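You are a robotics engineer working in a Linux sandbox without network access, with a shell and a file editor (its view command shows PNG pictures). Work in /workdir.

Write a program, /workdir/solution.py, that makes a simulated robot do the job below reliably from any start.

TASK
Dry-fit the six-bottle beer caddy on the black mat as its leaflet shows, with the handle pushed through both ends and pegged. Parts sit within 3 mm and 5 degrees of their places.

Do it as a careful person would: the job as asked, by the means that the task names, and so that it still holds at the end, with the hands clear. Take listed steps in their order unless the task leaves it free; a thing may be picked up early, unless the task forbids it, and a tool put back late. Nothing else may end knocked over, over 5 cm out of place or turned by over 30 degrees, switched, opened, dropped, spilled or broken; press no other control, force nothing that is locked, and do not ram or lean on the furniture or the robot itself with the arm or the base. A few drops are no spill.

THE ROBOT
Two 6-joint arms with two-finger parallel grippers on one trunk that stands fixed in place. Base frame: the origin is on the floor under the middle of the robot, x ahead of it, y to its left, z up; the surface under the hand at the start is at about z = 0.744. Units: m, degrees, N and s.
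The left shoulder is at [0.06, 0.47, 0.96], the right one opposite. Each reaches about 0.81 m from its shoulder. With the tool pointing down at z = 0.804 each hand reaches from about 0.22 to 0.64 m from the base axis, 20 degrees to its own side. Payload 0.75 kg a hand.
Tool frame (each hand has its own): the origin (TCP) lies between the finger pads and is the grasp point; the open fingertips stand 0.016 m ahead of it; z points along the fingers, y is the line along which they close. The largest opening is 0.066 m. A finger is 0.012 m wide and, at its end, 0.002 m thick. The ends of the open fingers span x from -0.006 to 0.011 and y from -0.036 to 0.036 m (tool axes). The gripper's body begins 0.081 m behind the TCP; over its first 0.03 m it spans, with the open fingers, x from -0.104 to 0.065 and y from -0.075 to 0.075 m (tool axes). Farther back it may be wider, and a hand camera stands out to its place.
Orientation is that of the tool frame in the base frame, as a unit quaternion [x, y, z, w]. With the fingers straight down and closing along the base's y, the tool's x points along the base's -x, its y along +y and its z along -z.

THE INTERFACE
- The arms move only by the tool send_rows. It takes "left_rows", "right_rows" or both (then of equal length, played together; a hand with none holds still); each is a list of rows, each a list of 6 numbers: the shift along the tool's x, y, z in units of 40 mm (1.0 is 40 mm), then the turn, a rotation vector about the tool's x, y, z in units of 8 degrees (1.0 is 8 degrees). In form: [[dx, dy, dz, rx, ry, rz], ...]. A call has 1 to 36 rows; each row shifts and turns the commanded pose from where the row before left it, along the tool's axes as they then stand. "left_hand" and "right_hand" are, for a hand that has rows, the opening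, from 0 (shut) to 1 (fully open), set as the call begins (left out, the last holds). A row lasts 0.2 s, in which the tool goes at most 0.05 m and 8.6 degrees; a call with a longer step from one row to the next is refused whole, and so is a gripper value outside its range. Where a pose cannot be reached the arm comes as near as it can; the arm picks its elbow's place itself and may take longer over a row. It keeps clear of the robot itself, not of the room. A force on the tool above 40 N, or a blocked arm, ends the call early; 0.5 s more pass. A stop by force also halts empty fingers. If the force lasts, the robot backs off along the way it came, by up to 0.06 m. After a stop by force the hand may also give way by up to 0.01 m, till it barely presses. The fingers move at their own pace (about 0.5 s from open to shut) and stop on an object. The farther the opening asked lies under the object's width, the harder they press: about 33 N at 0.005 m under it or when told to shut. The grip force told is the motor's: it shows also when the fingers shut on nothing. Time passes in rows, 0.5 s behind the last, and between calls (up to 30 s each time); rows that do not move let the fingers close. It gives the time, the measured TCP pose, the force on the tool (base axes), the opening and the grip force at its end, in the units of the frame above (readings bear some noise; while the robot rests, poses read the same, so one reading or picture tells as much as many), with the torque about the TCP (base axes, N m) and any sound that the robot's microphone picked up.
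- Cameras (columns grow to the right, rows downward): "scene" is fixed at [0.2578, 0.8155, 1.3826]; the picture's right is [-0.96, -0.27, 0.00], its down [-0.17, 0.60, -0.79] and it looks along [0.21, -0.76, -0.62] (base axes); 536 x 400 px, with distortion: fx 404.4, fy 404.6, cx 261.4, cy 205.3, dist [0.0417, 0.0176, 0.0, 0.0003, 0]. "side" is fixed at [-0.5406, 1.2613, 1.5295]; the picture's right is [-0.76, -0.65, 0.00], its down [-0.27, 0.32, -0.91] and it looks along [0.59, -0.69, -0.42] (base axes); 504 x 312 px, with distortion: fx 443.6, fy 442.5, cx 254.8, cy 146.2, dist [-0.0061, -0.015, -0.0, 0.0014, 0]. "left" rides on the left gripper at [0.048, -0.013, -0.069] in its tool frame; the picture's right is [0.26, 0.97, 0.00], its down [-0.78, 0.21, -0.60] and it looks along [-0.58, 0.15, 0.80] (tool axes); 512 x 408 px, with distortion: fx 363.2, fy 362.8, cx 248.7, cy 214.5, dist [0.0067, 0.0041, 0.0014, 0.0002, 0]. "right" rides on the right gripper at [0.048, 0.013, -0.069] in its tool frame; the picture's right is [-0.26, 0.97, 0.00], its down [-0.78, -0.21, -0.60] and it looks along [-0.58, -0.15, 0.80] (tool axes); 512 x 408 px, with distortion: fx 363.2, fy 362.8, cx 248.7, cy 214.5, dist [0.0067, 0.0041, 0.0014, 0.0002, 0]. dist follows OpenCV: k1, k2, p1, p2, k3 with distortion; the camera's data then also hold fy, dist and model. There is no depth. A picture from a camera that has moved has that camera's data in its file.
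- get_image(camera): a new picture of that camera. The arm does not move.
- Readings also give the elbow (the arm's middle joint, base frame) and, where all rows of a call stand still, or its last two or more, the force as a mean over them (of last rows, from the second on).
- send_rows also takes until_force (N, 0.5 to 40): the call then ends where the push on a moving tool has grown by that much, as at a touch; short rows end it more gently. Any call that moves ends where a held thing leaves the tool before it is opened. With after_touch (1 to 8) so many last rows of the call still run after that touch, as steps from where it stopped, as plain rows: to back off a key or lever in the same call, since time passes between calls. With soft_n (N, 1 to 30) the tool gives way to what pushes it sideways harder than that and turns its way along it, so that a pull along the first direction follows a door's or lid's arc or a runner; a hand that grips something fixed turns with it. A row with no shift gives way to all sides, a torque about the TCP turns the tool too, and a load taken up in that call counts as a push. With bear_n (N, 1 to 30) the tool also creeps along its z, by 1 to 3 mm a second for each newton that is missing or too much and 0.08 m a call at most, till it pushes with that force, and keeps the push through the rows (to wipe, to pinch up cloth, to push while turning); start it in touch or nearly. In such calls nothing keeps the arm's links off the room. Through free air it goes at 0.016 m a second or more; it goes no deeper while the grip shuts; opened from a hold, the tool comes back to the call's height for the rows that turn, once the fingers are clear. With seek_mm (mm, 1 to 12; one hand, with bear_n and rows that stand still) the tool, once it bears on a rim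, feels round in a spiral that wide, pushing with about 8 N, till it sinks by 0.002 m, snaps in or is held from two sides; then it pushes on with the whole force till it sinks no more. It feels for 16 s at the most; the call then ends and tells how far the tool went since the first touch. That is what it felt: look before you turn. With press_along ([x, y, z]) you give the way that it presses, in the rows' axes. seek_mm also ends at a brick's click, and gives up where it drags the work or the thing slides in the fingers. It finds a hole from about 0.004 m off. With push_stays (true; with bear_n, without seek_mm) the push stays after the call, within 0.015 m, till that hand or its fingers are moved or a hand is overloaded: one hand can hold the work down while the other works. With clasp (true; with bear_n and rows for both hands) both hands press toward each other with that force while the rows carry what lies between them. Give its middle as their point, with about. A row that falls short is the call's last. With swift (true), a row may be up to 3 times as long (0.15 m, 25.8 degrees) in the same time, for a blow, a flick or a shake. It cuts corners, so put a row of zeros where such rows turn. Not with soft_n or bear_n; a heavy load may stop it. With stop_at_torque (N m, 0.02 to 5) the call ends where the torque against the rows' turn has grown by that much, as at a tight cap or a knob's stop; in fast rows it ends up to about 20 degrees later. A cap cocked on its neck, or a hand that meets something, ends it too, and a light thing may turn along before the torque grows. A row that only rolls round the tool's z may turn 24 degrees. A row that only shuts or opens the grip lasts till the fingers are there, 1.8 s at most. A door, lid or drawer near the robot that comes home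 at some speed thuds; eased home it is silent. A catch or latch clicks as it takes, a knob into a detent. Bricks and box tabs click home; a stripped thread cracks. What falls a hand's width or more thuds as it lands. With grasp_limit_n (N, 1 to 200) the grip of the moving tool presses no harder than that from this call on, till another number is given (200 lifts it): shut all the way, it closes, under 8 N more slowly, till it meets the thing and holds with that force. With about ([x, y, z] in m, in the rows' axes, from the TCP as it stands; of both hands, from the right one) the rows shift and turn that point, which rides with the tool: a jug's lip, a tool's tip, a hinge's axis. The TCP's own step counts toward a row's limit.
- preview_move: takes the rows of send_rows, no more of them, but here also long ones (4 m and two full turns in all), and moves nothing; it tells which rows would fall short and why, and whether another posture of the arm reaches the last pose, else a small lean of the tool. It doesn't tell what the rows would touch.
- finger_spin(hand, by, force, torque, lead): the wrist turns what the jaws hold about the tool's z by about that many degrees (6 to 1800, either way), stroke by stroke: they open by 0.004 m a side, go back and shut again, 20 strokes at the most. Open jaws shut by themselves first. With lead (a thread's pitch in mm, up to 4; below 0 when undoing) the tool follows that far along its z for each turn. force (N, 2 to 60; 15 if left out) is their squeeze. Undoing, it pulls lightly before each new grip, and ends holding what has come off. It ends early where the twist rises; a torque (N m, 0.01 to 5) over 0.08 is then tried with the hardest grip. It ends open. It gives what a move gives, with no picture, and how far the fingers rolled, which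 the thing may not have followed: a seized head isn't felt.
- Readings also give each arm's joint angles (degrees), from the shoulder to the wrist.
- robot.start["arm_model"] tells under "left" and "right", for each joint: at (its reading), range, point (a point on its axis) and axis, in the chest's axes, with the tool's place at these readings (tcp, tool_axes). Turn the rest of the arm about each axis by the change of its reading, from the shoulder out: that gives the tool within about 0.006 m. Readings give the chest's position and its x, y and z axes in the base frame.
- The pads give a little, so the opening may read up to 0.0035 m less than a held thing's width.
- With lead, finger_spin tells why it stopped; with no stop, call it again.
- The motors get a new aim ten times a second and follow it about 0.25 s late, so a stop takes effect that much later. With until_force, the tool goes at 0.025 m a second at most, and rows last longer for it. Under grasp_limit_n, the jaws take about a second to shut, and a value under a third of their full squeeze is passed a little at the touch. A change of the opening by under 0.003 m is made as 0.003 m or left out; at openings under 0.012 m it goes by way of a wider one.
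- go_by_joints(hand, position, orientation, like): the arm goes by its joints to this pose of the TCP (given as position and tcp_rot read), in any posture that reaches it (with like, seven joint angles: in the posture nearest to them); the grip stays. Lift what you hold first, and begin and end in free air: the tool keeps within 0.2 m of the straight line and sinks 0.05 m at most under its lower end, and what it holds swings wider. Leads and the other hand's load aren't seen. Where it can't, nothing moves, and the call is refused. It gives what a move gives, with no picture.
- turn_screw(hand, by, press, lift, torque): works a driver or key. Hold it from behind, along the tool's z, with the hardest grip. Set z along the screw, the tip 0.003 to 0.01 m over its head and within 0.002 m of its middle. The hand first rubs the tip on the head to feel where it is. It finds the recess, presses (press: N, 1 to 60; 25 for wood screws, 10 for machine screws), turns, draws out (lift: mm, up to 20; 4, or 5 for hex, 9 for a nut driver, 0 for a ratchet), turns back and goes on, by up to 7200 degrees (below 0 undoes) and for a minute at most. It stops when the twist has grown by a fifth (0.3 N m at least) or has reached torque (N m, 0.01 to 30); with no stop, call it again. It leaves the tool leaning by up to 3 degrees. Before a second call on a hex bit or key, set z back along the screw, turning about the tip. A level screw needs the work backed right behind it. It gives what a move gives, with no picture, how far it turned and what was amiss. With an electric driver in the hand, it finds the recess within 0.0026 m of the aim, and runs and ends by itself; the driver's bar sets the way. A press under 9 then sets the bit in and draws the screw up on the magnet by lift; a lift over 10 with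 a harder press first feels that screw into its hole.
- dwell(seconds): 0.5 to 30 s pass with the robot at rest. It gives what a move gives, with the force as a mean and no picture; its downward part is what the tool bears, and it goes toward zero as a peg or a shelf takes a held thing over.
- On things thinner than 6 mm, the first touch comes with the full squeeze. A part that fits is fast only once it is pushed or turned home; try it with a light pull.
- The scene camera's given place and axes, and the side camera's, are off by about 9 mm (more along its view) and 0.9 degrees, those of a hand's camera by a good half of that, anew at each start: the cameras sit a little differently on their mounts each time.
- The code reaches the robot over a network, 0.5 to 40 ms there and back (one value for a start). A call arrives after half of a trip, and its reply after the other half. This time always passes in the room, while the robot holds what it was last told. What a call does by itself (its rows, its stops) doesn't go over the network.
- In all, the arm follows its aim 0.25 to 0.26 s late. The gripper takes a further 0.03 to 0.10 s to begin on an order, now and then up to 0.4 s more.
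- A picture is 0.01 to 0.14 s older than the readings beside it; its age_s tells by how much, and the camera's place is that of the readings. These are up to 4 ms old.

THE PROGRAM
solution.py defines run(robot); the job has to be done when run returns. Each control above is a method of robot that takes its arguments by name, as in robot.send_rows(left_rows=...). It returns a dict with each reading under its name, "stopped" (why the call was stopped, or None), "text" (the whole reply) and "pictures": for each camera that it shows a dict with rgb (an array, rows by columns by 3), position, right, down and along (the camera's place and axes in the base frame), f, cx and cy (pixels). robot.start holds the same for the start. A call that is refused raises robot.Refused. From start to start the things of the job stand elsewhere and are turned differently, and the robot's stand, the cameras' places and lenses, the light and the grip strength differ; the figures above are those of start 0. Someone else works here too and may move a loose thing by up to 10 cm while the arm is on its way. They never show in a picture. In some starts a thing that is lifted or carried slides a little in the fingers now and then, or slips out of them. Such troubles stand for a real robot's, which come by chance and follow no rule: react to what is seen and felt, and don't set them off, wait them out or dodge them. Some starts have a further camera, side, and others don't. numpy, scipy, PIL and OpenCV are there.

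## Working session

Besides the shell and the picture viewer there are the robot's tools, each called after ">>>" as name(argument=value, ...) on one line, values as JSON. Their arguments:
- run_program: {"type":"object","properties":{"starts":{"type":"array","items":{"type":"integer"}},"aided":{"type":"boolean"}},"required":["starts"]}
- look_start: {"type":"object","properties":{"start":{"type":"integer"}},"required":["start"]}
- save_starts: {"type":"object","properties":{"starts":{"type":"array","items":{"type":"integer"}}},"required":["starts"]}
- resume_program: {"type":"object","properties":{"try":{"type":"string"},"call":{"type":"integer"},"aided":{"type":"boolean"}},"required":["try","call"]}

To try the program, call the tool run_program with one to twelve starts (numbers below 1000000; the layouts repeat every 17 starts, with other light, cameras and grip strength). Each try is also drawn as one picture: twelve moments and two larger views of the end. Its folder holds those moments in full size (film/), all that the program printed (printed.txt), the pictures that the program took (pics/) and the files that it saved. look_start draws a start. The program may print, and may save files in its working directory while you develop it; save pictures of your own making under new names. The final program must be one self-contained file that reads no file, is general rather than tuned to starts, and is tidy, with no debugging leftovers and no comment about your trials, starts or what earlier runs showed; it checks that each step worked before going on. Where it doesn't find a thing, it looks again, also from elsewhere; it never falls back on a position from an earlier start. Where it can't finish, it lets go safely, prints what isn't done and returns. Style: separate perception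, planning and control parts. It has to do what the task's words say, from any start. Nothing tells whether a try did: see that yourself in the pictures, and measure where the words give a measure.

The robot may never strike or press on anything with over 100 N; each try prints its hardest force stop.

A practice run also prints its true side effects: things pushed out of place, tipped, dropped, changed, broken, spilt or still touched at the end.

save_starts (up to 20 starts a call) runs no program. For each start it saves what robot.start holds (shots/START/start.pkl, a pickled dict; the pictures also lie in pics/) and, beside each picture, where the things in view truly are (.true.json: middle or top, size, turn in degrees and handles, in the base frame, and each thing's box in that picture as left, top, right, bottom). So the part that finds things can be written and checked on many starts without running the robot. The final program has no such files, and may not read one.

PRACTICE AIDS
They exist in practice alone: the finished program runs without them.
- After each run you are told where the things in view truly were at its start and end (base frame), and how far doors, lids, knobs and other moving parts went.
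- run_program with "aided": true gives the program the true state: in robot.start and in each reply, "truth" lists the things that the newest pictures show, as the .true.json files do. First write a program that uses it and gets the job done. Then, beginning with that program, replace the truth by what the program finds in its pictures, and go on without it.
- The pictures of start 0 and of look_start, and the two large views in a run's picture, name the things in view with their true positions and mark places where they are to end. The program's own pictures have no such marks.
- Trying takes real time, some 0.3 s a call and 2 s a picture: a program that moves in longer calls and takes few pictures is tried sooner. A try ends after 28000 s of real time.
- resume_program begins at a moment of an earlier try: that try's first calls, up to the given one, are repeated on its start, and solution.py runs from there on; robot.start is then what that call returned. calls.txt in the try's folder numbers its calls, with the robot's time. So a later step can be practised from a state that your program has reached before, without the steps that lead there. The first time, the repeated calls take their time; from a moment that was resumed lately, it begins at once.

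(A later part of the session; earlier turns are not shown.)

```bash
cd /workdir && cat src/e_track.py src/j_look.py
```

```text
# ---------------------------------------------------------------- perception: matching edges

class Evidence:
    """How much edge (pixels) of a body a picture should show, and which share of it is there beyond chance.

    Both are given for all edges, and then for those that tell the body's place along each of its axes."""

    def __init__(self, amount=np.zeros(4), found=np.zeros(4)):
        self.amount, self.found = amount, found
        self.support = found / np.maximum(amount, 1e-6)

    def __add__(self, other):
        return Evidence(self.amount + other.amount, self.found + other.found)

    @property
    def margin(self):
        return self.found - 0.25 * self.amount

    @property
    def votes(self):
        """What it adds to the trust in the body."""
        return np.r_[self.margin[0] / 30, (self.found[1:] - 0.15 * self.amount[1:]) / 10]

    @property
    def against(self):
        return self.votes.min() < -0.4


class Sighting:
    """One picture, set against what the world is believed to be."""

    def __init__(self, world, name, picture):
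        self.world, self.belief, self.picture, self.name = world, world.belief, picture, name
        self.camera = world.cameras[name]
        self.rng = np.random.default_rng(0)
        self.play = {body: self.belief.cov[body.slot, body.slot].copy() for body in world.bodies}
        self.evidence = {}

    def solids(self):
        """What can be seen: (frame, shape, pose) of the bodies and the fingers, and the boxes of the arms."""
        solids = [(body, body.shape, body.pose) for body in self.world.present()]
        screens = []
        for hand in self.world.hands.values():
            solids += [(hand, shape, pose) for shape, pose in hand.fingers()]
            if hand is not self.camera.parent:
                screens.append(hand.boxes())
            else:
                screens += [roots.at(hand.pose @ shift(y=side * hand.opening / 2)) for side, roots in FINGER_ROOTS.items()]
        return solids, Boxes.join(screens)

    def stretches(self, frames, firm=None, spacing=12, margin=3):
        """The visible edges of some frames, with how each error moves their pixels.

        Firm edges are those that the body's own play leaves in place; firm=None takes all."""
        lens, picture, eye = self.camera.lens, self.picture, self.camera.pose
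        picture.set_lens(lens.value)
        solids, screens = self.solids()
        wanted = [k for k, solid in enumerate(solids) if solid[0] in frames]
        seen = Stretches(picture, eye, [solid[1:] for solid in solids], wanted, screens, spacing, margin)
        pull = picture.flow(local(eye, seen.point)) @ eye[:3, :3].T
        pull = np.concatenate([pull, np.cross(seen.point[:, None], pull)], 2)
        flow, own = np.zeros((len(pull), 2, len(self.belief.cov))), self.camera.motion()
        still, axis = np.ones(len(pull), bool), np.ones((len(pull), 4))
        for k in np.unique(seen.owner):
            body, mine = solids[k][0], seen.owner == k
            flow[mine] = pull[mine] @ (body.motion() - own)
            rows = np.einsum("ni,nij->nj", seen.normal[mine], pull[mine]) @ adjoint(body.pose)
            axis[mine, 1:] = unit(rows[:, :3]) ** 2
            if body in self.play and body.root is not body:
                still[mine] = np.sum(rows @ self.play[body] * rows, 1) < 2.0 ** 2
        flow[:, :, lens.slot] = np.dstack([seen.pixel - picture.centre, np.tile(np.eye(2), (len(pull), 1, 1))])
        seen.add(flow=flow, rows=np.einsum("ni,nij->nj", seen.normal, flow), firm=still, axis=axis,
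                 edge=seen.edge + 1000 * seen.owner, owner=np.array([frames.index(solids[k][0]) for k in seen.owner], int))
        if firm is not None:
            seen.keep(still == firm)
        return seen

    def worth(self, seen, trust=1.0):
        """The weight of each stretch: those of one edge share its bias."""
        trust = trust * np.minimum(seen.length / 10, 1) * np.where(seen.crowded(), 0.15, 1)
        _, edge = np.unique(seen.edge, return_inverse=True)
        scale = self.picture.focal[0] / norm(seen.point - self.camera.pose[:3, 3])
        bias = (0.3 if self.name in HANDS else 1.5) ** 2 + (0.2 * MM * scale) ** 2
        return trust / (0.4 ** 2 + bias * np.bincount(edge, trust)[edge] / 2)

    def search(self, frames, firm, start, blur):
        """The correction that lays the edges best on those of the picture; None if there is no need to search."""
        seen = self.stretches(frames, None if firm else firm, spacing=20, margin=-25 if blur > 3 else 0)
        seen.keep(self.rng.permutation(len(seen))[:260])
        leading = seen.firm | (not firm)
        if leading.sum() < 2:
            return None
        used = np.flatnonzero(np.any(seen.flow != 0, (0, 1)))
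        values, vectors = np.linalg.eigh(self.belief.cov[np.ix_(used, used)])
        whiten = vectors[:, values > 1e-14] / np.sqrt(values[values > 1e-14])
        root = self.belief.cov[:, used] @ whiten
        moves, across = seen.flow.reshape(-1, len(root)) @ root, seen.rows[leading] @ root
        squares, modes = np.linalg.eigh(2 * across.T @ across / len(across))
        count = min(np.sum(squares > 1.0), 7)
        if count == 0:
            return None
        sizes, modes = np.sqrt(squares[-count:]), modes.T[-count:]
        now, moves = modes @ whiten.T @ start[used], (modes @ moves.T).astype(np.float32)
        layers = self.picture.edges.layers(seen.normal)
        weights, pixels = (seen.length / np.where(leading, 20, 30)).astype(np.float32), seen.pixel.astype(np.float32)

        def score(steps):
            shifted = pixels + (steps.astype(np.float32) @ moves).reshape(len(steps), -1, 2)
            return self.picture.edges.near(shifted, layers, blur) @ weights - 0.15 * np.sum((steps + now) ** 2, 1)

        width = np.ones(count) * 1.3 if blur > 3 else np.minimum(1.2, 3 / sizes)
        number = int(np.clip(150 * np.prod(np.maximum(width * sizes / blur, 1)), 600, 20000))
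        steps = self.rng.normal(size=(number, count)) * width * self.rng.uniform(0.3, 1.2, (number, 1))
        for jitter in (1.2, 0.8, 0.5, 0.3):
            best = steps[np.argsort(-score(steps))[:50]]
            noise = self.rng.normal(size=(1000, count)) * np.minimum(jitter * blur / sizes, 0.4)
            steps = np.vstack([best, np.repeat(best, 20, 0) + noise])
        return start + root @ (steps[np.argmax(score(steps))] @ modes)

    def solve(self, seen, start, sigma):
        """The correction that fits the stretches to the steps that lie about sigma from them."""
        likely = seen.strength * np.exp(-0.5 * ((seen.offset - seen.moved[:, None]) / sigma) ** 2)
        total = likely.sum(1)
        misses = np.sum(likely * seen.offset, 1) / np.maximum(total, 1e-9)
        seen.add(weight=self.worth(seen, total / (total + 0.08)) / max(sigma, 1) ** 2)
        used, _, gain = self.belief.gain(seen.rows, seen.weight)
        step = gain @ (seen.rows[:, used].T @ (seen.weight * (misses + seen.rows @ start)))
        seen.add(moved=seen.rows @ (step - start))
        return step

    def probe(self, frames, firm=None):
        """The stretches, with the colour steps that lie across them."""
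        seen = self.stretches(frames, firm)
        offset, strength = self.picture.steps(seen.pixel, seen.normal, seen.length, 8)
        seen.add(offset=offset, strength=strength, moved=np.zeros(len(seen)))
        return seen

    @staticmethod
    def weigh(seen, count):
        """The evidence for each of the frames."""
        near = np.abs(seen.offset - seen.moved[:, None])
        hit = np.max(seen.strength * np.exp(-0.5 * (near / 1.0) ** 2), 1, initial=0)
        chance = np.sum(seen.strength * ((near > 2.5) & (near < 8)), 1) * 0.2
        amounts = [seen.axis.T * seen.length * (seen.owner == k) for k in range(count)]
        return [Evidence(amount.sum(1), amount @ (hit - chance)) for amount in amounts]

    def lay(self, frames, firm=None):
        """Fits the frames' edges to the picture, and keeps the result as far as the picture bears it out."""
        saved, step = self.belief.save(), np.zeros(len(self.belief.cov))

        def move_to(new):
            self.belief.restore(saved)
            self.belief.correct(new)
            return new

        searched = False
        for blur in (4, 2.5):
            found = self.search(frames, firm, step, blur)
            if found is not None:
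                step, searched = move_to(found), True
        for sigmas in ((2.5, 2, 1.5), (1.5, 1.1, 0.9)):
            seen, start = self.probe(frames, firm), step
            if len(seen) < 2:
                move_to(0 * step)
                return False
            for sigma in sigmas:
                step = self.solve(seen, start, sigma)
            move_to(step)
        for k, evidence in enumerate(self.weigh(seen, len(frames))):
            doubted = evidence.margin < (np.array([10, 5, 5, 5]) if searched and len(frames) == 1 else -3)
            seen.keep((seen.owner != k) | np.all(seen.axis[:, doubted] < 0.3, 1))
        if len(seen) < 2 or sum(self.weigh(seen, len(frames)), Evidence()).margin[0] < (10 if searched else 0):
            move_to(0 * step)
            return False
        move_to(self.solve(seen, start, 0.8))
        self.belief.cov = self.belief.narrowed(seen.rows, seen.weight)
        return True

    def absorb(self):
        """Takes the picture in. While it matches poorly, other ways to lay the edges are tried."""
        saved, tries = self.belief.save(), []
        for _ in range(3):
            self.belief.restore(saved)
            self.lay_all()
            total = self.total(self.evidence)
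            tries.append((total.margin[0], self.belief.save()))
            if total.support[0] > (0.4 if self.name in HANDS else 0.3):
                return
        self.belief.restore(max(tries, key=lambda each: each[0])[1])
        self.assess()

    def lay_all(self):
        """Lays the edges that stand firmly together, and the loose ones body by body, the plainest first."""
        bodies = self.world.present()
        seen = self.stretches(bodies, spacing=25, margin=-10)
        firm, loose = (np.bincount(seen.owner, seen.length * mask, len(bodies)) for mask in (seen.firm, ~seen.firm))
        groups = [(amount / 2, [body], False) for body, amount in zip(bodies, loose)]
        for root in {body.root: None for body in bodies}:
            family = [k for k, body in enumerate(bodies) if (body.root is root and firm[k] > 0) or body.parent is root]
            groups.append((firm[family].sum(), [bodies[k] for k in family], True))
        for amount, frames, still in sorted(groups, key=lambda group: -group[0]):
            if amount > 10:
                self.lay(frames, still)
        self.assess()

    def assess(self):
        bodies = self.world.present()
        self.evidence = dict(zip(bodies, self.weigh(self.probe(bodies), len(bodies))))
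        to_bench, hands = inv(self.world.bench.pose), self.world.hands.values()
        carried = [body.boxes for body in bodies if body.parent in hands]
        fingers = [shape.boxes.at(pose) for hand in hands for shape, pose in hand.fingers()]
        self.eye = to_bench @ self.camera.pose
        self.screens = Boxes.join([self.solids()[1], *fingers, *carried]).grown(1.5 * MM).at(to_bench)

    def total(self, bodies):
        return sum((self.evidence[body] for body in bodies), Evidence())

    def regain(self, body):
        """Looks near its last place for a body that is not there, and for what is fitted to it."""
        frames = self.world.family(body)
        saved, before, overall = self.belief.save(), self.total(frames), self.total(self.evidence)
        body.disturb(*body.play())
        if self.lay(frames) and (body.place is not None or body.parent is not self.world.bench or self.world.overlap(body) < 4 * MM):
            self.assess()
            after = self.total(frames)
            gain = min(after.margin[0] - max(before.margin[0], 0), self.total(self.evidence).margin[0] - overall.margin[0])
            if after.support[0] > 0.35 and not after.against and gain > 15:
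                return True
        self.belief.restore(saved)
        self.assess()
        return False

    def regain_parts(self, recent):
        free = [part for part in self.evidence if part.kind and (part.place is None or part.kind is PANEL or part is recent)]
        for part in sorted(free, key=lambda each: self.evidence[each].margin[0]):
            if self.evidence[part].against:
                self.regain(part)
        return self.total(self.evidence).margin[0]

    def review(self, recent=None):
        """Looks again for the parts that can shift, or for the whole caddy, if the picture speaks against them."""
        caddy, saved = self.total(self.world.family(self.world.floor)), self.belief.save()
        margin = self.regain_parts(recent)
        if caddy.margin[0] < 0.08 * caddy.amount[0] - 10:
            unmoved = self.belief.save()
            self.belief.restore(saved)
            self.assess()
            if not self.regain(self.world.floor) or self.regain_parts(recent) < margin + 30:
                self.belief.restore(unmoved)
                self.assess()
        for body, evidence in self.evidence.items():
            body.trust = np.clip(body.trust + evidence.votes[:2], -1, 3)


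# ---------------------------------------------------------------- planning: where to look from

class Question:
    """How a frame stands against others. Each term is another frame, a pose, and the tolerance in its axes."""

    def __init__(self, world, frame_, *terms):
        self.world, self.frame, self.terms = world, frame_, terms
        self.point = terms[0][1][:3, 3]
        roots = [each.root for each in (frame_, *[term[0] for term in terms]) if isinstance(each, Body)]
        self.bodies = [body for body in world.present() if body.root in roots and norm(body.pose[:3, 3] - self.point) < 0.35]

    def doubt(self, cov=None):
        """What is open of the answer, as a share of the tolerance."""
        rows = np.vstack([self.frame.against(other, at) / tolerance[:, None] for other, at, tolerance in self.terms])
        variances = np.sum(rows @ (self.world.belief.cov if cov is None else cov) * rows, 1)
        return np.sum(variances ** 2) ** 0.25


@contextmanager
def supposing(world, hand, q):
    """Lets the world be, for a while, as if the arm stood at these joint angles."""
    saved, read = world.belief.save(), hand.parent.read
    hand.move(hand.reading_for(q))
    try:
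        yield
    finally:
        world.belief.restore(saved)
        hand.parent.read = read


@contextmanager
def doubting(world, part):
    """Lets the world be, for a while, as if a part were only roughly known."""
    saved, lost, part.lost = world.belief.save(), part.lost, False
    part.disturb(spread(4, 4))
    try:
        yield
    finally:
        world.belief.restore(saved)
        part.lost = lost


class Lookout:
    """Finds the posture from which a hand's camera tells the most."""

    def __init__(self, world, hand, used=()):
        """used: places of cameras whose lines of sight are to be avoided."""
        self.world, self.hand, self.camera, self.used = world, hand, world.cameras[hand.name], used
        self.rng = np.random.default_rng()

    def eyes(self, point, ranges, number=8000):
        """Camera poses all around a point that look at it."""
        sights = unit(self.rng.normal(size=(number, 3)))
        sights[:, 2] = 0.1 - np.abs(sights[:, 2])
        along = unit(sights + self.rng.normal(0, 0.12, (number, 3)))
        right = unit(np.cross(along, self.rng.normal(size=(number, 3))))
        return frame(np.stack([right, np.cross(along, right), along], 2), point - sights * self.rng.uniform(*ranges, (number, 1)))

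    def postures(self, space, eyes, point, count):
        """Free postures for some of the camera poses, rather those that are near the point and have it in plain sight."""
        q = self.hand.linkage.joints(eyes @ inv(self.camera.value))
        fresh = np.all([unit(eyes[:, :3, 3] - point) @ unit(place - point) < np.cos(28 * DEG) for place in self.used], 0)
        rows = np.flatnonzero((self.hand.linkage.leeway(q) > 4 * DEG) & fresh)[:1200]
        rows = rows[space.clearance(q[rows]) >= 0.8 * space.SAFE]
        screens = Boxes.join([Space.arm_of(self.world.other(self.hand), margin=0), *[body.boxes for body in self.world.present()]])
        places = eyes[rows, :3, 3]
        ends = point + 0.02 * unit(places - point)
        hidden = [screens.entry(place, end[None])[0] < 1 for place, end in zip(places[:300], ends)]
        costs = (space.length(self.hand.q, q[rows]) * 0.5 + 4 * norm(places - point) + self.rng.exponential(0.4, len(rows)))[:300]
        return q[rows[np.argsort(costs + 0.7 * np.array(hidden))[:count]]]

    def promise(self, question):
        """The doubt that a picture from the present posture would leave."""
        sighting = Sighting(self.world, self.hand.name, self.world.pictures[self.hand.name])
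        seen = sighting.stretches(question.bodies, spacing=24, margin=15)
        if len(seen) < 3:
            return question.doubt()
        return question.doubt(self.world.belief.narrowed(seen.rows, sighting.worth(seen, 0.7)))

    def best(self, space, question):
        """The best posture for a question, and the doubt that it leaves."""
        may_stay = space.clearance(self.hand.q) >= 0.6 * space.SAFE and not self.used
        found = [(np.log(self.promise(question)), self.hand.q)] if may_stay else []
        eyes = self.eyes(question.point, (0.13, 0.38))
        for count in (20, 12):
            for q in self.postures(space, eyes, question.point, count):
                effort = 0.1 + 0.15 * space.length(self.hand.q, q)
                with supposing(self.world, self.hand, q):
                    found.append((np.log(self.promise(question)) + effort, q))
            if not found:
                raise NoWay("there is no place to look from")
            found.sort(key=lambda each: each[0])
            steps = self.rng.normal(size=(150, 6)) * spread(25, 8)
            eyes = self.hand.linkage.tool(found[0][1]) @ self.camera.value @ frame(Rotation.from_rotvec(steps[:, 3:]).as_matrix(), steps[:, :3])
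        return found[0][1], np.exp(found[0][0])

    def widest(self, space, unseen):
        """The posture that shows the most of what has not been seen yet, and how much that is."""
        found = [(0, self.hand.q)]
        for point in self.rng.choice(unseen.points, 6, p=unseen.odds / unseen.odds.sum()):
            for q in self.postures(space, self.eyes(point, (0.25, 0.42), 1500), point, 5):
                shown = unseen.shown(self.world.pictures[self.hand.name], self.hand.linkage.tool(q) @ self.camera.value, self.hand, q)
                found.append((unseen.odds @ shown / (1 + 0.3 * space.length(self.hand.q, q)), q))
        return max(found, key=lambda each: each[0])


class Unseen:
    """The spots of the bench where a lost part may still be."""

    def __init__(self, world, last):
        self.world = world
        x, y = grid(np.arange(-0.3, 0.17, 0.03), np.arange(-0.43, 0.6, 0.03))
        above = apply(world.bench.pose, np.c_[x, y, np.full(len(x), 0.4)])
        self.things = Boxes.join([TABLE.at(world.bench.pose), *[body.boxes for body in world.present()]])
        drops = np.array([min(self.things.entry(point, point[None] - 0.5 * EZ)[0], 0.8) for point in above])
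        self.points = above - np.outer(0.5 * drops - 10 * MM, EZ)
        self.odds = 1 + 8 * np.exp(-0.5 * (norm((self.points - last)[:, :2]) / 0.1) ** 2)

    def shown(self, picture, eye, hand, q):
        """Which spots a hand's camera has in plain sight."""
        points = local(eye, self.points)
        screens = Boxes.join([self.things, *[FINGERS[side].boxes.at(hand.linkage.tool(q) @ shift(y=side * FULL_OPEN / 2)) for side in FINGERS]])
        near = picture.inside(picture.project(points), 15) & (points[:, 2] > 0.05) & (norm(points) < 0.55)
        near[near] = np.isinf(screens.entry(eye[:3, 3], self.points[near]))
        return near

    def strike(self, sighting):
        if sighting.name in HANDS:
            eye, hand = self.world.bench.pose @ sighting.eye, self.world.hands[sighting.name]
            q = hand.linkage.joints(eye @ inv(sighting.camera.value))
            self.odds[self.shown(sighting.picture, eye, hand, q)] *= 0.15
```

```bash
cd /workdir && cat dev/trace.py dev/ex6.py dev/lg.sh dev/ck.py dev/zoom.py
```

```text
# ---- development tracing (appended to solution.py for practice runs only)
import time,pickle,os,traceback,functools,sys
np.set_printoptions(precision=2,suppress=True,linewidth=200)
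LOG=open('log.txt','w');T0=time.time();STATE={'depth':0,'pic':0}
def say(*a): print('%4d %5.0f '%(STATE['rec'].n if 'rec' in STATE else 0,time.time()-T0)+'  '*STATE['depth']+' '.join(map(str,a)),file=LOG,flush=True)
class Rec:
    def __init__(s,robot,n=0): s.robot=robot;s.start=robot.start;s.Refused=robot.Refused;s.n=n;s.wait=0;s.last=robot.start;STATE['rec']=s
    def __getattr__(s,n):
        if n.startswith('__'): raise AttributeError(n)
        def f(**k):
            t=time.time();r=getattr(s.robot,n)(**k);s.wait+=time.time()-t;s.n+=1
            if n!='get_image':
                s.last=r
                odd=[l for l in r['text'].split('\n') if l.strip() and not l.startswith(('clock','left_','right_','chest')) and 'joints allow' not in l]
                if odd or r['stopped']: say('TEXT',odd,r['stopped'])
            return r
        return f
    def __reduce__(s): return (int,())
def nm(b): return b.name if isinstance(b,Hand) else b.kind.name.replace(' ','_')+str(STATE['world'].parts(b.kind).index(b)) if getattr(b,'kind',None) else 'fix'
def sp(v): return (np.asarray(v)/spread(1,1)).round(1)
def wrap(cls,name,before=None,after=None):
    f=getattr(cls,name)
    @functools.wraps(f)
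    def g(self,*a,**k):
        if before: say(name,before(self,*a,**k));STATE['depth']+=1
        try: r=f(self,*a,**k)
        except Trouble as e: say(name,'TROUBLE',e);raise
        finally:
            if before: STATE['depth']-=1
        if after:
            m=after(self,r,*a,**k)
            if m is not None: say(name+' ->',m)
        return r
    setattr(cls,name,g)
def overlay(S,label):
    W=S.world;st=S.stretches(W.present()+list(W.hands.values()));s=2
    im=cv2.resize(S.picture.rgb[...,::-1].astype(np.uint8),None,fx=s,fy=s,interpolation=cv2.INTER_CUBIC)
    for i in range(len(st.pixel)):
        t=st.normal[i,::-1]*[1,-1]*st.length[i]*0.2
        a,b=[tuple(np.round((((st.pixel[i]+k*t)+0.5)*s-0.5)*16).astype(int)) for k in(1,-1)]
        cv2.line(im,a,b,(0,255,0),1,cv2.LINE_AA,4)
    cv2.putText(im,label,(4,30),0,1,(0,255,255),2);os.makedirs('ov',exist_ok=True);cv2.imwrite('ov/%s.jpg'%label,im)
def ev(S): return ' '.join('%s %d/%.2f%s'%(nm(b),e.amount[0],e.support[0],'!' if e.against else '') for b,e in S.evidence.items() if e.amount[0]>60 and b.kind)
def after_look(c,S,name,*a):
    overlay(S,'%04d_%s'%(STATE['rec'].n,name));W=c.world;held=[W.held(h) for h in W.hands.values() if W.held(h)]
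    return name+' '+ev(S)+''.join(' | inhand %s'%inhand(p) for p in held)
def inhand(p):
    G=inv(p.value);return '%s'%sp(gap(STATE.get('grip',G)@frame(place=PAD),G@frame(place=PAD)))
def hdesc(h,pose):
    T=pose@h.grip;return '%s c%s tilt %.0f head %.0f q%s cost %.1f'%(h.hand.name,(apply(h.grip,PAD)/MM).round(0),np.arccos(-T[2,2])/DEG,np.arctan2(T[1,2],T[0,2])/DEG,(h.hand.linkage.joints(T)/DEG).round(0),h.cost)
def st_arm(d,pose=None):
    n=d.hand.name;r=STATE['rec'].last;e='' if pose is None else 'err %s %.1f'%(((d.hand.pose[:3,3]-pose[:3,3])/MM).round(1),norm(gap(pose,d.hand.pose)[3:])/DEG)
    return '%s %s lead %s F %s w %.1f'%(n,e,((d.linkage.joints(d.aim)-d.hand.parent.read)/DEG),np.round(r[n+'_contact_force']),r[n+'_gripper_width']*1000)
wrap(Crew,'look',None,after_look)
wrap(Sighting,'regain',None,lambda S,r,b,*a:(overlay(S,'%04d_regain'%STATE['rec'].n),nm(b),r)[1:])
wrap(Drive,'travel',None,lambda d,r,space,c,*a:'%d corners q%s '%(len(c),(c[-1]/DEG).round(0))+st_arm(d,d.linkage.tool(c[-1])))
wrap(Drive,'glide',None,lambda d,r,poses,*a,**k:st_arm(d,poses[-1]))
wrap(Drive,'settle',lambda d,pose,at,tol,*a:sp(gap(np.eye(4),inv(at)@pose@inv(d.hand.pose)@at)),lambda d,r,pose,at,tol,*a:(r,sp(gap(np.eye(4),inv(at)@pose@inv(d.hand.pose)@at))))
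wrap(Drive,'grip',None,lambda d,r,*a,**k:st_arm(d))
def _take(H,h): STATE['grip']=h.grip;return nm(H.part)+' '+hdesc(h,H.part.pose)
wrap(Handling,'take',_take,lambda H,r,h:r and inhand(H.part))
def _fit(H,h): STATE['grip']=h.twin@STATE.get('grip',h.grip);return nm(H.part)+' fitting %.1f '%h.fitting.cost+hdesc(h,h.fitting.outline()[-1]@h.twin)
wrap(Handling,'fit',_fit,lambda H,r,h:(sp(gap(H.place,H.part.value)),'floor',sp(gap(H.world.mat.pose@ON_MAT,H.world.floor.pose))))
wrap(Handling,'line_up',lambda H,f,s:'',lambda H,r,f,s:'doubt %.2f'%H.question(f,s).doubt())
wrap(Handling,'stroke',lambda H,f,s:'',lambda H,r,f,s:r)
wrap(Handling,'remainder',None,lambda H,r,f,s:'%.1f of %.1f astray %.1f off %s'%(r[0]/MM,s.slack/MM,r[1]/MM,sp(gap(f.seat(s.mate)@s.path[-1],H.part.pose))))
wrap(Handling,'back_out',lambda H,f:'');wrap(Handling,'put_down',lambda H:'');wrap(Handling,'approach',None,lambda H,r,h:'REPLAN' if r is None else None)
def onb(T): b=inv(STATE['world'].bench.pose)@T;return '%s x%s z%s'%((b[:3,3]/MM+[552,-2,740]).round(0),b[:3,0].round(2),b[:3,2].round(2))
wrap(Search,'seek',lambda S,p:nm(p),lambda S,r,p:(p.lost,onb(p.pose)))
wrap(Search,'sweep',lambda S,u:'%.0f'%u.odds.sum())
wrap(Crew,'inspect',lambda C,p,*a:nm(p)+' trust %s'%p.trust,lambda C,r,p,*a:'trust %s'%p.trust)
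wrap(Finder,'best',None,lambda F,r,p:'%s score %.0f wit %d %s'%(onb(r[0]),r[1],len(F.witnesses(p,r[0])),[tuple(int(v[0]) for v in c.weigh(Marks(p.shape.edges,p.shape.soft,300),r[0][None],1.5,p.kind.red)) for c in F.clues]))
wrap(Job,'recover',lambda J:'');wrap(Job,'adopt',None,lambda J,r,p,pl:(nm(p),r,'%.1f mm %.1f deg'%(misfit(J.world,p,pl)[0]/MM,misfit(J.world,p,pl)[1]/DEG)) if misfit(J.world,p,pl)[0]<.1 else None)
wrap(Planner,'plan',None,lambda P,r:[(h.hand.name,round(float(h.cost),1)) for h in r])
wrap(Handling,'drag',lambda H,h,t:h.name,lambda H,r,h,t:('floor',sp(gap(H.world.mat.pose@ON_MAT,H.world.floor.pose))))
def _send(d,r,aims,*a,**k):
    p=d.world.held(d.hand)
    with open('joints.pkl','ab') as f: pickle.dump((STATE['rec'].n,d.hand.name,np.array([d.linkage.joints(x) for x in aims]),d.hand.parent.read,d.lead.way,d.lead.terms(d.hand.parent.read,d.lead.way),STATE['rec'].last['clock'],STATE['rec'].last[d.hand.name+'_contact_force'],sys._getframe(2).f_locals.get('free')),f)
wrap(Drive,'send',None,_send)
wrap(Lookout,'best',None,lambda L,r,*a,**k:'%s promise %.2f'%(L.hand.name,r[1]))
def checkpoint(obj,label):
    os.makedirs('ck',exist_ok=True);n=STATE['rec'].n;say('CHECKPOINT',label,n)
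    class P(pickle.Pickler):
        def persistent_id(s,o):
            if isinstance(o,Rec): return 'rec'
            if isinstance(o,(Kind,Shape,type)):
                for k,v in globals().items():
                    if v is o and (k.isupper() or (isinstance(o,type) and o.__module__==Kind.__module__)): return k
                    if isinstance(v,Kind) and v.shape is o: return k+'.shape'
                for i,v in enumerate(RACKS):
                    if v is o: return 'RACKS[%d]'%i
                if o is Hand.Joints: return 'Hand.Joints'
            if isinstance(o,Sighting): return 'None'
            if isinstance(o,np.ndarray) and o.shape==(4,4):
                for k,v in globals().items():
                    if isinstance(v,Kind):
                        for i,p in enumerate(v.places):
                            if p is o: return '%s.places[%d]'%(k,i)
            if isinstance(o,Picture): vars(o).pop('edges',None)
    P(open('ck/%d.pkl'%n,'wb')).dump(obj)
def restore(path):
    class U(pickle.Unpickler):
        def persistent_load(s,k): return STATE['rec'] if k=='rec' else eval(k,globals())
    return U(open(path,'rb')).load()
def run(robot):
    cfg=eval(open('/workdir/dev/cfg').read());R=Rec(robot,cfg.get('call',0))
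    try:
        if cfg.get('run'):
            J,first=restore('/workdir/runs/%s/ck/%d.pkl'%(cfg['run'],cfg['call']));J.sightings=[]
        else: J,first=Job(R),0
        STATE['world']=J.world;steps=J.steps();persist=Job.persist
        def traced(J,*step):
            k=next((k for k,s in enumerate(steps) if s is not None and len(s)==len(step) and all(a is b or a==b if not isinstance(a,np.ndarray) else a is b for a,b in zip(s[:4],step))),None)
            if k is not None: checkpoint((J,k),'%d %s'%(k,step[1].name if len(step)>1 else step[0].__name__))
            return persist(J,*step)
        Job.persist=traced;Job.steps=lambda J:steps[first:cfg.get('until',99)]
        J.run()
        for p in J.world.fitted(): say('END',nm(p),sp(gap(p.place,p.value) if p.kind is not FLOOR else gap(J.world.mat.pose@ON_MAT,p.pose)),'trust %s'%p.trust)
    except Exception: traceback.print_exc()
    print('calls',R.n,'wait %.0f total %.0f'%(R.wait,time.time()-T0))
#!/bin/bash
# lg.sh run [from] [to] : condensed log
f=$(ls -d /workdir/runs/$1*/ | head -1)log.txt
awk -v a=${2:-0} -v b=${3:-99999} '$1>=a && $1<=b' $f | sed 's/ lead \[[^]]*\]//; s/np.True_/T/; s/np.False_/F/; s/array//g; s/  */ /g' | cut -c1-${W:-190}
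exec(open('/workdir/dev/lib.py').read())
class U(pickle.Unpickler):
    def persistent_load(s,k): return None if k=='rec' else eval(k,globals())
    def find_class(s,m,n):
        if n.split('.')[0] in globals() and not m.startswith(('numpy','scipy')): return eval(n,globals())
        return super().find_class(m,n)
def ck(run,call): return U(open('/workdir/runs/%s/ck/%d.pkl'%(run,call),'rb')).load()
# zoom.py run out  call:x:y:half ...   (pixel in the raw picture); raw on top, overlay below
import sys,cv2,glob,numpy as np
run,out=sys.argv[1:3];cols=[]
calls=[l for l in open('/workdir/runs/%s/calls.txt'%run)]
ovs=sorted(f for f in glob.glob('/workdir/runs/%s/ov/*.jpg'%run) if 'regain' not in f)
pics=sorted(f for f in glob.glob('/workdir/runs/%s/pics/*.png'%run) if '/000_' not in f)
for a in sys.argv[3:]:
    c,x,y,h=map(int,a.split(':'));k=[i for i,f in enumerate(ovs) if '/%04d_'%c in f][0]
    raw=cv2.imread(pics[k+len(pics)-len(ovs)]);ov=cv2.imread(ovs[k]);P=200
    raw=cv2.copyMakeBorder(raw,P,P,P,P,0)[y-h+P:y+h+P,x-h+P:x+h+P];ov=cv2.copyMakeBorder(ov,2*P,2*P,2*P,2*P,0)[2*(y-h+P):2*(y+h+P),2*(x-h+P):2*(x+h+P)]
    g=lambda im:cv2.resize((255*(im/255.)**0.7).astype(np.uint8),(480,480),interpolation=cv2.INTER_CUBIC)
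    col=np.vstack([g(raw),g(ov)]);cv2.putText(col,str(c),(4,20),0,.7,(0,255,255),2);cols.append(col)
cv2.imwrite(out,np.hstack(cols))
```

```bash
cd /workdir && W=220 dev/lg.sh 020_start7 | grep "TROUBLE\| fit \|remainder\|adopt\|take \|seek\|CHECK\|TEXT\|regain.*True" | sed -n 1,140p
```

```text
 0 3 CHECKPOINT 0 survey 0
 0 3 regain -> ('pale_slat1', True)
 8 10 seek peg0
 10 18 seek -> (False, '[589. 362. 771.] x[-0.58 -0.82 0.01] z[0. 0.01 1. ]')
 10 18 seek peg1
 12 27 seek -> (False, '[635. 263. 766.] x[ 0.24 -0.97 0.02] z[-0.02 0.02 1. ]')
 12 27 CHECKPOINT 1 set_floor 12
 12 27 take floor0 right c[125. 0. -3.] tilt 23 head 0 q[ 40. 52. 66. -20. 45. 52.] cost 199.0
 20 31 take -> [ 0. 0. -0.3 -0. -0. 0. ]
 27 36 take floor0 left c[-125. 0. -3.] tilt 37 head -2 q[ 43. 49. 79. -50. 31. 80.] cost 161.1
 34 39 take -> [-0.1 -0. -0.6 -0. 0.1 0. ]
 44 45 take floor0 right c[125. 0. -3.] tilt 37 head -4 q[ 44. 49. 79. -51. 36. 86.] cost 164.7
 52 49 take -> [ 0.3 0. -0.2 0. -0.1 -0. ]
 62 55 take floor0 left c[-125. 0. -3.] tilt 37 head -3 q[ 42. 50. 78. -48. 31. 77.] cost 161.0
 68 58 take -> [-0.1 -0. -0.5 -0. 0.2 -0. ]
 78 64 CHECKPOINT 2 end panel 78
 78 64 take end_panel0 right c[ 0. 0. 130.] tilt 68 head 0 q[ 29. 16. 135. -140. 44. -19.] cost 0.0
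 85 69 take -> [-0.8 -0. 0.4 0. -0. -0. ]
 86 69 fit end_panel0 fitting 0.0 right c[ 0. 0. 129.] tilt 68 head -3 q[ 52. 40. 89. -93. 50. -57.] cost 0.0
 97 78 remainder -> 6.4 of 4.0 astray 0.9 off [ 0.9 0.9 6.3 -0.6 0.3 0.1]
 105 83 remainder -> 6.8 of 4.0 astray 4.5 off [ 3.6 2.4 6.7 0.4 -0.6 0.1]
 114 87 remainder -> 5.6 of 4.0 astray 0.4 off [ 0.3 -0.1 5.6 -0.1 0.2 0.2]
 124 93 remainder -> 0.9 of 4.0 astray 0.5 off [ 0.1 -0.5 0.9 0.1 0.4 -0.3]
 126 94 remainder -> 2.1 of 4.0 astray 0.8 off [ 0. -0.9 2.1 0.2 0.2 -0.2]
 129 96 fit -> (([-0. , -0.7, -0.3, -0.1, -0. , -0.4]), 'floor', ([-0.8, -0.1, 0.8, 0.2, 0. , -3.4]))
 129 96 adopt -> ('end_panel0', T, '0.8 mm 0.4 deg')
 129 96 CHECKPOINT 3 end panel 129
 129 97 take end_panel1 right c[ 0. 0. 190.] tilt 7 head 2 q[10. 16. 88. -1. 69. 10.] cost 0.0
 136 103 take -> [-1.2 -0. 1.3 0. -0. -0. ]
 137 104 plan TROUBLE no way was found to bring the end panel into its place
 138 106 take end_panel1 left c[ 0. 0. 130.] tilt 75 head -101 q[51. 26. 93. 96. 48. 63.] cost 0.0
 144 111 take -> [-1.5 -0. -0.6 -0. -0.3 0. ]
 146 112 fit end_panel1 fitting 0.0 left c[ 1. -0. 129.] tilt 75 head -3 q[ 50. 41. 94. -112. 49. -43.] cost 0.0
 160 124 remainder -> 0.3 of 4.0 astray 1.6 off [ 0.8 1.2 0.2 0.5 -0.1 -0.3]
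 162 126 remainder -> 2.0 of 4.0 astray 0.7 off [-0.4 0.6 2. -0.2 0.1 0. ]
 165 128 fit -> (([-0.3, 0.3, -0.1, 0.1, -0.1, 0.2]), 'floor', ([-0.9, -0.3, 0.6, 0.3, -0. , -3.5]))
 165 128 adopt -> ('end_panel1', T, '0.4 mm 0.2 deg')
 165 128 CHECKPOINT 4 long divider 165
 165 128 take long_divider0 right c[12. 0. 66.] tilt 23 head 90 q[ 22. 10. 131. 38. 35. -99.] cost 0.0
 172 134 take -> [ 0.3 0. 0.3 -0. 0.3 0. ]
 173 135 fit long_divider0 fitting 1.9 right c[12. 0. 66.] tilt 29 head 48 q[ 46. 57. 47. 2. 47. -46.] cost 2.0
 187 152 remainder -> 7.4 of 5.0 astray 6.6 off [-1. 8.6 4.8 0.9 0.4 1.2]
 196 158 remainder -> 6.4 of 5.0 astray 2.2 off [-0.2 4.2 5.4 0.8 0.2 0.2]
 206 165 remainder -> 3.1 of 5.0 astray 1.5 off [ 0.7 2.3 2.5 0.3 -0.1 -0.3]
 213 168 fit -> (([ 0.9, -0. , 0.1, -0.1, -0.1, -0.2]), 'floor', ([-0.5, -0.2, 0.6, 0.2, -0.1, -3.4]))
 213 168 adopt -> ('long_divider0', T, '0.9 mm 0.3 deg')
 213 168 CHECKPOINT 5 short divider 213
 215 171 take short_divider0 right c[-40. 0. 61.] tilt 38 head 0 q[ 44. 27. 113. -68. 27. -77.] cost 0.0
 221 175 take -> [ 1.3 -0. 0.1 0. 0.2 -0. ]
 222 175 fit short_divider0 fitting 0.0 right c[-39. 0. 62.] tilt 38 head -3 q[ 54. 51. 62. -41. 52. -101.] cost 0.0
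 234 184 remainder -> -1.0 of 6.0 astray 1.1 off [-0.9 0.7 -1. 0.1 0.3 0.1]
 236 186 remainder -> 1.0 of 4.0 astray 1.2 off [ 1.4 0.1 1. -0.3 -0.2 0.2]
 239 188 fit -> (([ 0.7, -0.4, -0.2, -1.1, -0.1, -0.3]), 'floor', ([-0.5, -0. , 0.6, 0.2, -0.1, -3.7]))
 239 188 adopt -> ('short_divider0', T, '0.8 mm 1.2 deg')
 239 188 CHECKPOINT 6 short divider 239
 239 188 take short_divider1 right c[-20. 0. 61.] tilt 15 head 1 q[ 29. 27. 103. -12. 37. -143.] cost 0.0
 246 192 take -> [ 1.1 -0. 0.7 -0. 0.1 0. ]
 248 193 take short_divider1 left c[57. -0. 61.] tilt 49 head -111 q[46. 29. 81. 54. 59. 51.] cost 0.0
 254 197 take -> [-0.9 -0. 0.1 0. -0.2 -0. ]
 256 198 fit short_divider1 fitting 0.0 left c[57. -0. 60.] tilt 52 head -3 q[ 57. 46. 81. -72. 42. -73.] cost 0.1
 264 206 remainder -> -2.4 of 6.0 astray 1.2 off [-1.3 -0.1 -2.4 0.3 0.5 0.3]
 266 208 remainder -> 1.9 of 4.0 astray 0.2 off [ 0.3 0.2 1.9 0. -0.3 0.3]
 269 210 fit -> (([ 0.8, 0.5, -0.1, 0.2, -0.1, 0.4]), 'floor', ([-0.9, -0.3, 0.6, 0.2, -0.1, -3.6]))
 269 210 adopt -> ('short_divider1', T, '0.9 mm 0.4 deg')
 269 210 CHECKPOINT 7 pale slat 269
 269 211 take pale_slat0 left c[0. 0. 7.] tilt 7 head 2 q[ 31. 27. 111. -7. 36. 36.] cost 0.5
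 276 215 take -> [-1. -0. -0.1 -0. -0.2 -0. ]
 278 217 take pale_slat0 right c[-125. 0. -9.] tilt 58 head 80 q[ 51. -2. 84. 33. 48. -23.] cost 10.8
 286 222 take -> [ 1.6 -0. 2.1 -0. 0. 0. ]
 288 223 fit pale_slat0 fitting 4.5 right c[-122. -0. -9.] tilt 59 head 87 q[16. 59. 49. 63. 64. 84.] cost 11.4
 300 233 remainder -> 2.6 of 4.0 astray 1.0 off [-0.5 0.2 1.9 -0.2 0.3 0.3]
 303 235 fit -> (([-3.3, 0.4, 0.3, 1.3, 0.3, -0.5]), 'floor', ([-0.3, -0.7, 0.7, 0.2, -0.1, -3.9]))
 306 237 regain -> ('pale_slat0', True)
 306 237 adopt -> ('pale_slat0', F, '3.5 mm 0.7 deg')
 306 237 adopt -> ('pale_slat0', F, '3.5 mm 0.7 deg')
 306 237 plan TROUBLE no way was found to bring the pale slat into its place
 306 237 adopt -> ('pale_slat0', F, '3.5 mm 0.7 deg')
 306 238 plan TROUBLE no way was found to bring the pale slat into its place
 306 238 adopt -> ('pale_slat0', F, '3.5 mm 0.7 deg')
 306 239 plan TROUBLE no way was found to bring the pale slat into its place
 306 239 adopt -> ('pale_slat0', F, '3.5 mm 0.7 deg')
 306 239 take pale_slat1 left c[ 0. -0. 0.] tilt 7 head 4 q[ 26. 25. 118. -7. 31. -148.] cost 0.5
 315 244 take -> [-0.7 -0. -0.2 0. 0. -0. ]
 317 246 take pale_slat1 right c[-125. 0. -9.] tilt 55 head 75 q[ 50. 27. 52. 26. 52. -36.] cost 11.2
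 324 251 take -> [-0.7 -0. 0.2 0. -0.2 0. ]
 326 252 fit pale_slat1 fitting 1.5 right c[-125. -0. -8.] tilt 60 head 86 q[16. 64. 50. 67. 62. 77.] cost 10.0
 339 263 remainder -> 5.2 of 4.0 astray 1.7 off [-1.6 -0.7 4. 0.1 0.6 -0.1]
 347 272 remainder -> 3.6 of 4.0 astray 2.7 off [-1.9 -1.3 3.1 0. -0.3 0.3]
 349 274 remainder -> 5.9 of 4.0 astray 2.5 off [ 1.8 1.3 5.4 0.2 0.2 -0.2]
 351 275 remainder -> 4.9 of 4.0 astray 2.6 off [ 1.7 1.5 4.7 0.2 0.1 -0.3]
 353 276 remainder -> 4.3 of 4.0 astray 2.8 off [ 1.9 1.7 3.9 0.1 -0.2 -0.3]
 355 278 remainder -> 8.4 of 4.0 astray 2.7 off [1.8 0.4 6.7 0.4 0.9 0.1]
 358 281 remainder -> 6.3 of 4.0 astray 1.7 off [ 1.8 0.8 5.6 0.2 -0.3 -0. ]
 360 283 remainder -> 5.4 of 4.0 astray 1.5 off [ 1.8 0.7 4.6 0.2 -0.4 -0. ]
 362 284 remainder -> 5.5 of 4.0 astray 1.5 off [ 1.7 0.6 5. 0.4 -0.3 -0. ]
 364 286 remainder -> 5.6 of 4.0 astray 1.6 off [ 1.7 0.4 5.3 0.3 -0.2 -0.1]
 367 289 remainder -> 5.8 of 4.0 astray 1.8 off [ 2. 1.2 3.9 0.3 -1. -0.2]
 369 291 remainder -> 5.4 of 4.0 astray 1.6 off [ 1.6 1.1 4.4 0.2 -0.5 -0.1]
 371 292 remainder -> 5.1 of 4.0 astray 1.8 off [ 1.7 1. 4.6 0.1 -0.3 -0.1]
 373 294 remainder -> 4.8 of 4.0 astray 2.3 off [ 2. 1. 4.6 -0. -0.1 -0.1]
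 376 298 remainder -> 5.3 of 4.0 astray 1.7 off [ 2. 1. 4.4 0.4 -0.5 0.1]
 378 299 remainder -> 4.3 of 4.0 astray 2.0 off [ 1.8 1.3 4. 0.3 -0.1 0.1]
 380 301 remainder -> 4.6 of 4.0 astray 2.1 off [ 2. 1. 4.4 0.1 -0.1 0. ]
 382 302 remainder -> 4.6 of 4.0 astray 2.0 off [ 1.9 0.9 4.6 0.2 -0. 0. ]
 384 305 fit TROUBLE the pale slat does not go in
 385 306 fit pale_slat1 fitting 4.5 right c[126. 0. 9.] tilt 65 head 87 q[15. 64. 43. 70. 67. 81.] cost 10.6
 396 314 remainder -> -2.9 of 4.0 astray 1.0 off [-0.6 -0.3 -3. 0.2 -0.1 -0.3]
 399 316 fit -> (([-0.7, 0.3, 0.7, 1. , 0. , 0.2]), 'floor', ([-0.6, 7.3, 0.8, 0.2, -0.1, -0.5]))
 399 316 adopt -> ('pale_slat1', T, '1.0 mm 1.0 deg')
 399 316 CHECKPOINT 8 pale slat 399
 399 316 seek pale_slat0
 407 329 seek -> (True, '[430. 428. 749.] x[ 1. -0. -0.01] z[-0. -0.99 -0.14]')
 407 330 take pale_slat2 left c[18. 0. 7.] tilt 15 head 179 q[15. 35. 96. 4. 63. 13.] cost 0.5
 414 334 take -> [-0.2 -0. 0.4 0. 0.1 0. ]
 415 335 fit pale_slat2 fitting 4.5 left c[18. -0. 7.] tilt 14 head -90 q[ 43. 55. 39. 10. 77. 132.] cost 5.0
 427 346 remainder -> 2.3 of 4.0 astray 1.8 off [-0.5 1.5 2.1 0.4 0.1 0.2]
 430 348 fit -> (([-0. , -0.2, 0.2, 0.8, 0.1, 0.1]), 'floor', ([-0.1, 6.8, 0.8, 0.2, -0.1, -0.3]))
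 430 348 adopt -> ('pale_slat2', T, '0.3 mm 0.9 deg')
 430 348 CHECKPOINT 9 red slat 430
 430 349 take red_slat0 left c[0. 0. 7.] tilt 7 head 3 q[41. 33. 99. -7. 43. 46.] cost 0.5
 437 352 take -> [-1.1 -0. 0.3 0. -0.2 0. ]
 439 355 take red_slat0 right c[-125. 0. -9.] tilt 36 head 35 q[ 67. 2. 71. -19. 76. 10.] cost 13.1
 447 360 take -> [ 0.9 0. -0.3 -0. -0.5 0. ]
 449 361 fit red_slat0 fitting 2.7 right c[-125. 0. -10.] tilt 58 head 90 q[16. 68. 31. 59. 72. 91.] cost 11.7
 461 372 remainder -> 22.4 of 4.0 astray 3.7 off [-2.4 0.7 20.9 1.3 0.8 0.9]
 471 379 remainder -> 26.6 of 4.0 astray 6.0 off [-0.1 5. 23.3 1.3 1.7 -0.6]
 480 387 remainder -> -3.1 of 4.0 astray 1.7 off [ 0.4 -1.3 -6.8 -0.7 -1.9 -0.2]
 483 389 fit -> (([-0.9, -0.6, 0.5, -0.5, 0.4, -0.1]), 'floor', ([-0.4, 6.9, 0.8, 0.3, -0.1, -0.6]))
 486 393 adopt -> ('red_slat0', T, '1.7 mm 1.1 deg')
 486 393 CHECKPOINT 10 red slat 486
 486 394 take red_slat1 left c[0. 0. 7.] tilt 23 head 180 q[ 29. 44. 81. 11. 75. -156.] cost 0.0
 492 398 take -> [ 1.2 0. 0.6 -0. 0.3 -0. ]
 493 399 fit red_slat1 fitting 0.0 left c[ 1. -0. 6.] tilt 22 head -90 q[ 43. 56. 47. 18. 63. -54.] cost 0.2
 506 410 remainder -> 2.7 of 4.0 astray 1.9 off [-0.8 1.7 2.7 0.5 -0. -0. ]
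 508 412 remainder -> 0.6 of 4.0 astray 1.7 off [-1.8 1.1 -0.1 0.9 0.4 0.2]
 511 414 fit -> (([ 0.4, -0.1, 0.6, 1.4, 0.2, 0.1]), 'floor', ([-0.4, 5.6, 0.8, 0.3, -0.1, -0.9]))
 511 414 adopt -> ('red_slat1', T, '0.7 mm 1.4 deg')
 511 414 CHECKPOINT 11 pale slat 511
 511 414 seek pale_slat0
 522 433 seek -> (True, '[496. 429. 753.] x[-1. 0. 0.] z[-0. -1. 0.]')
```

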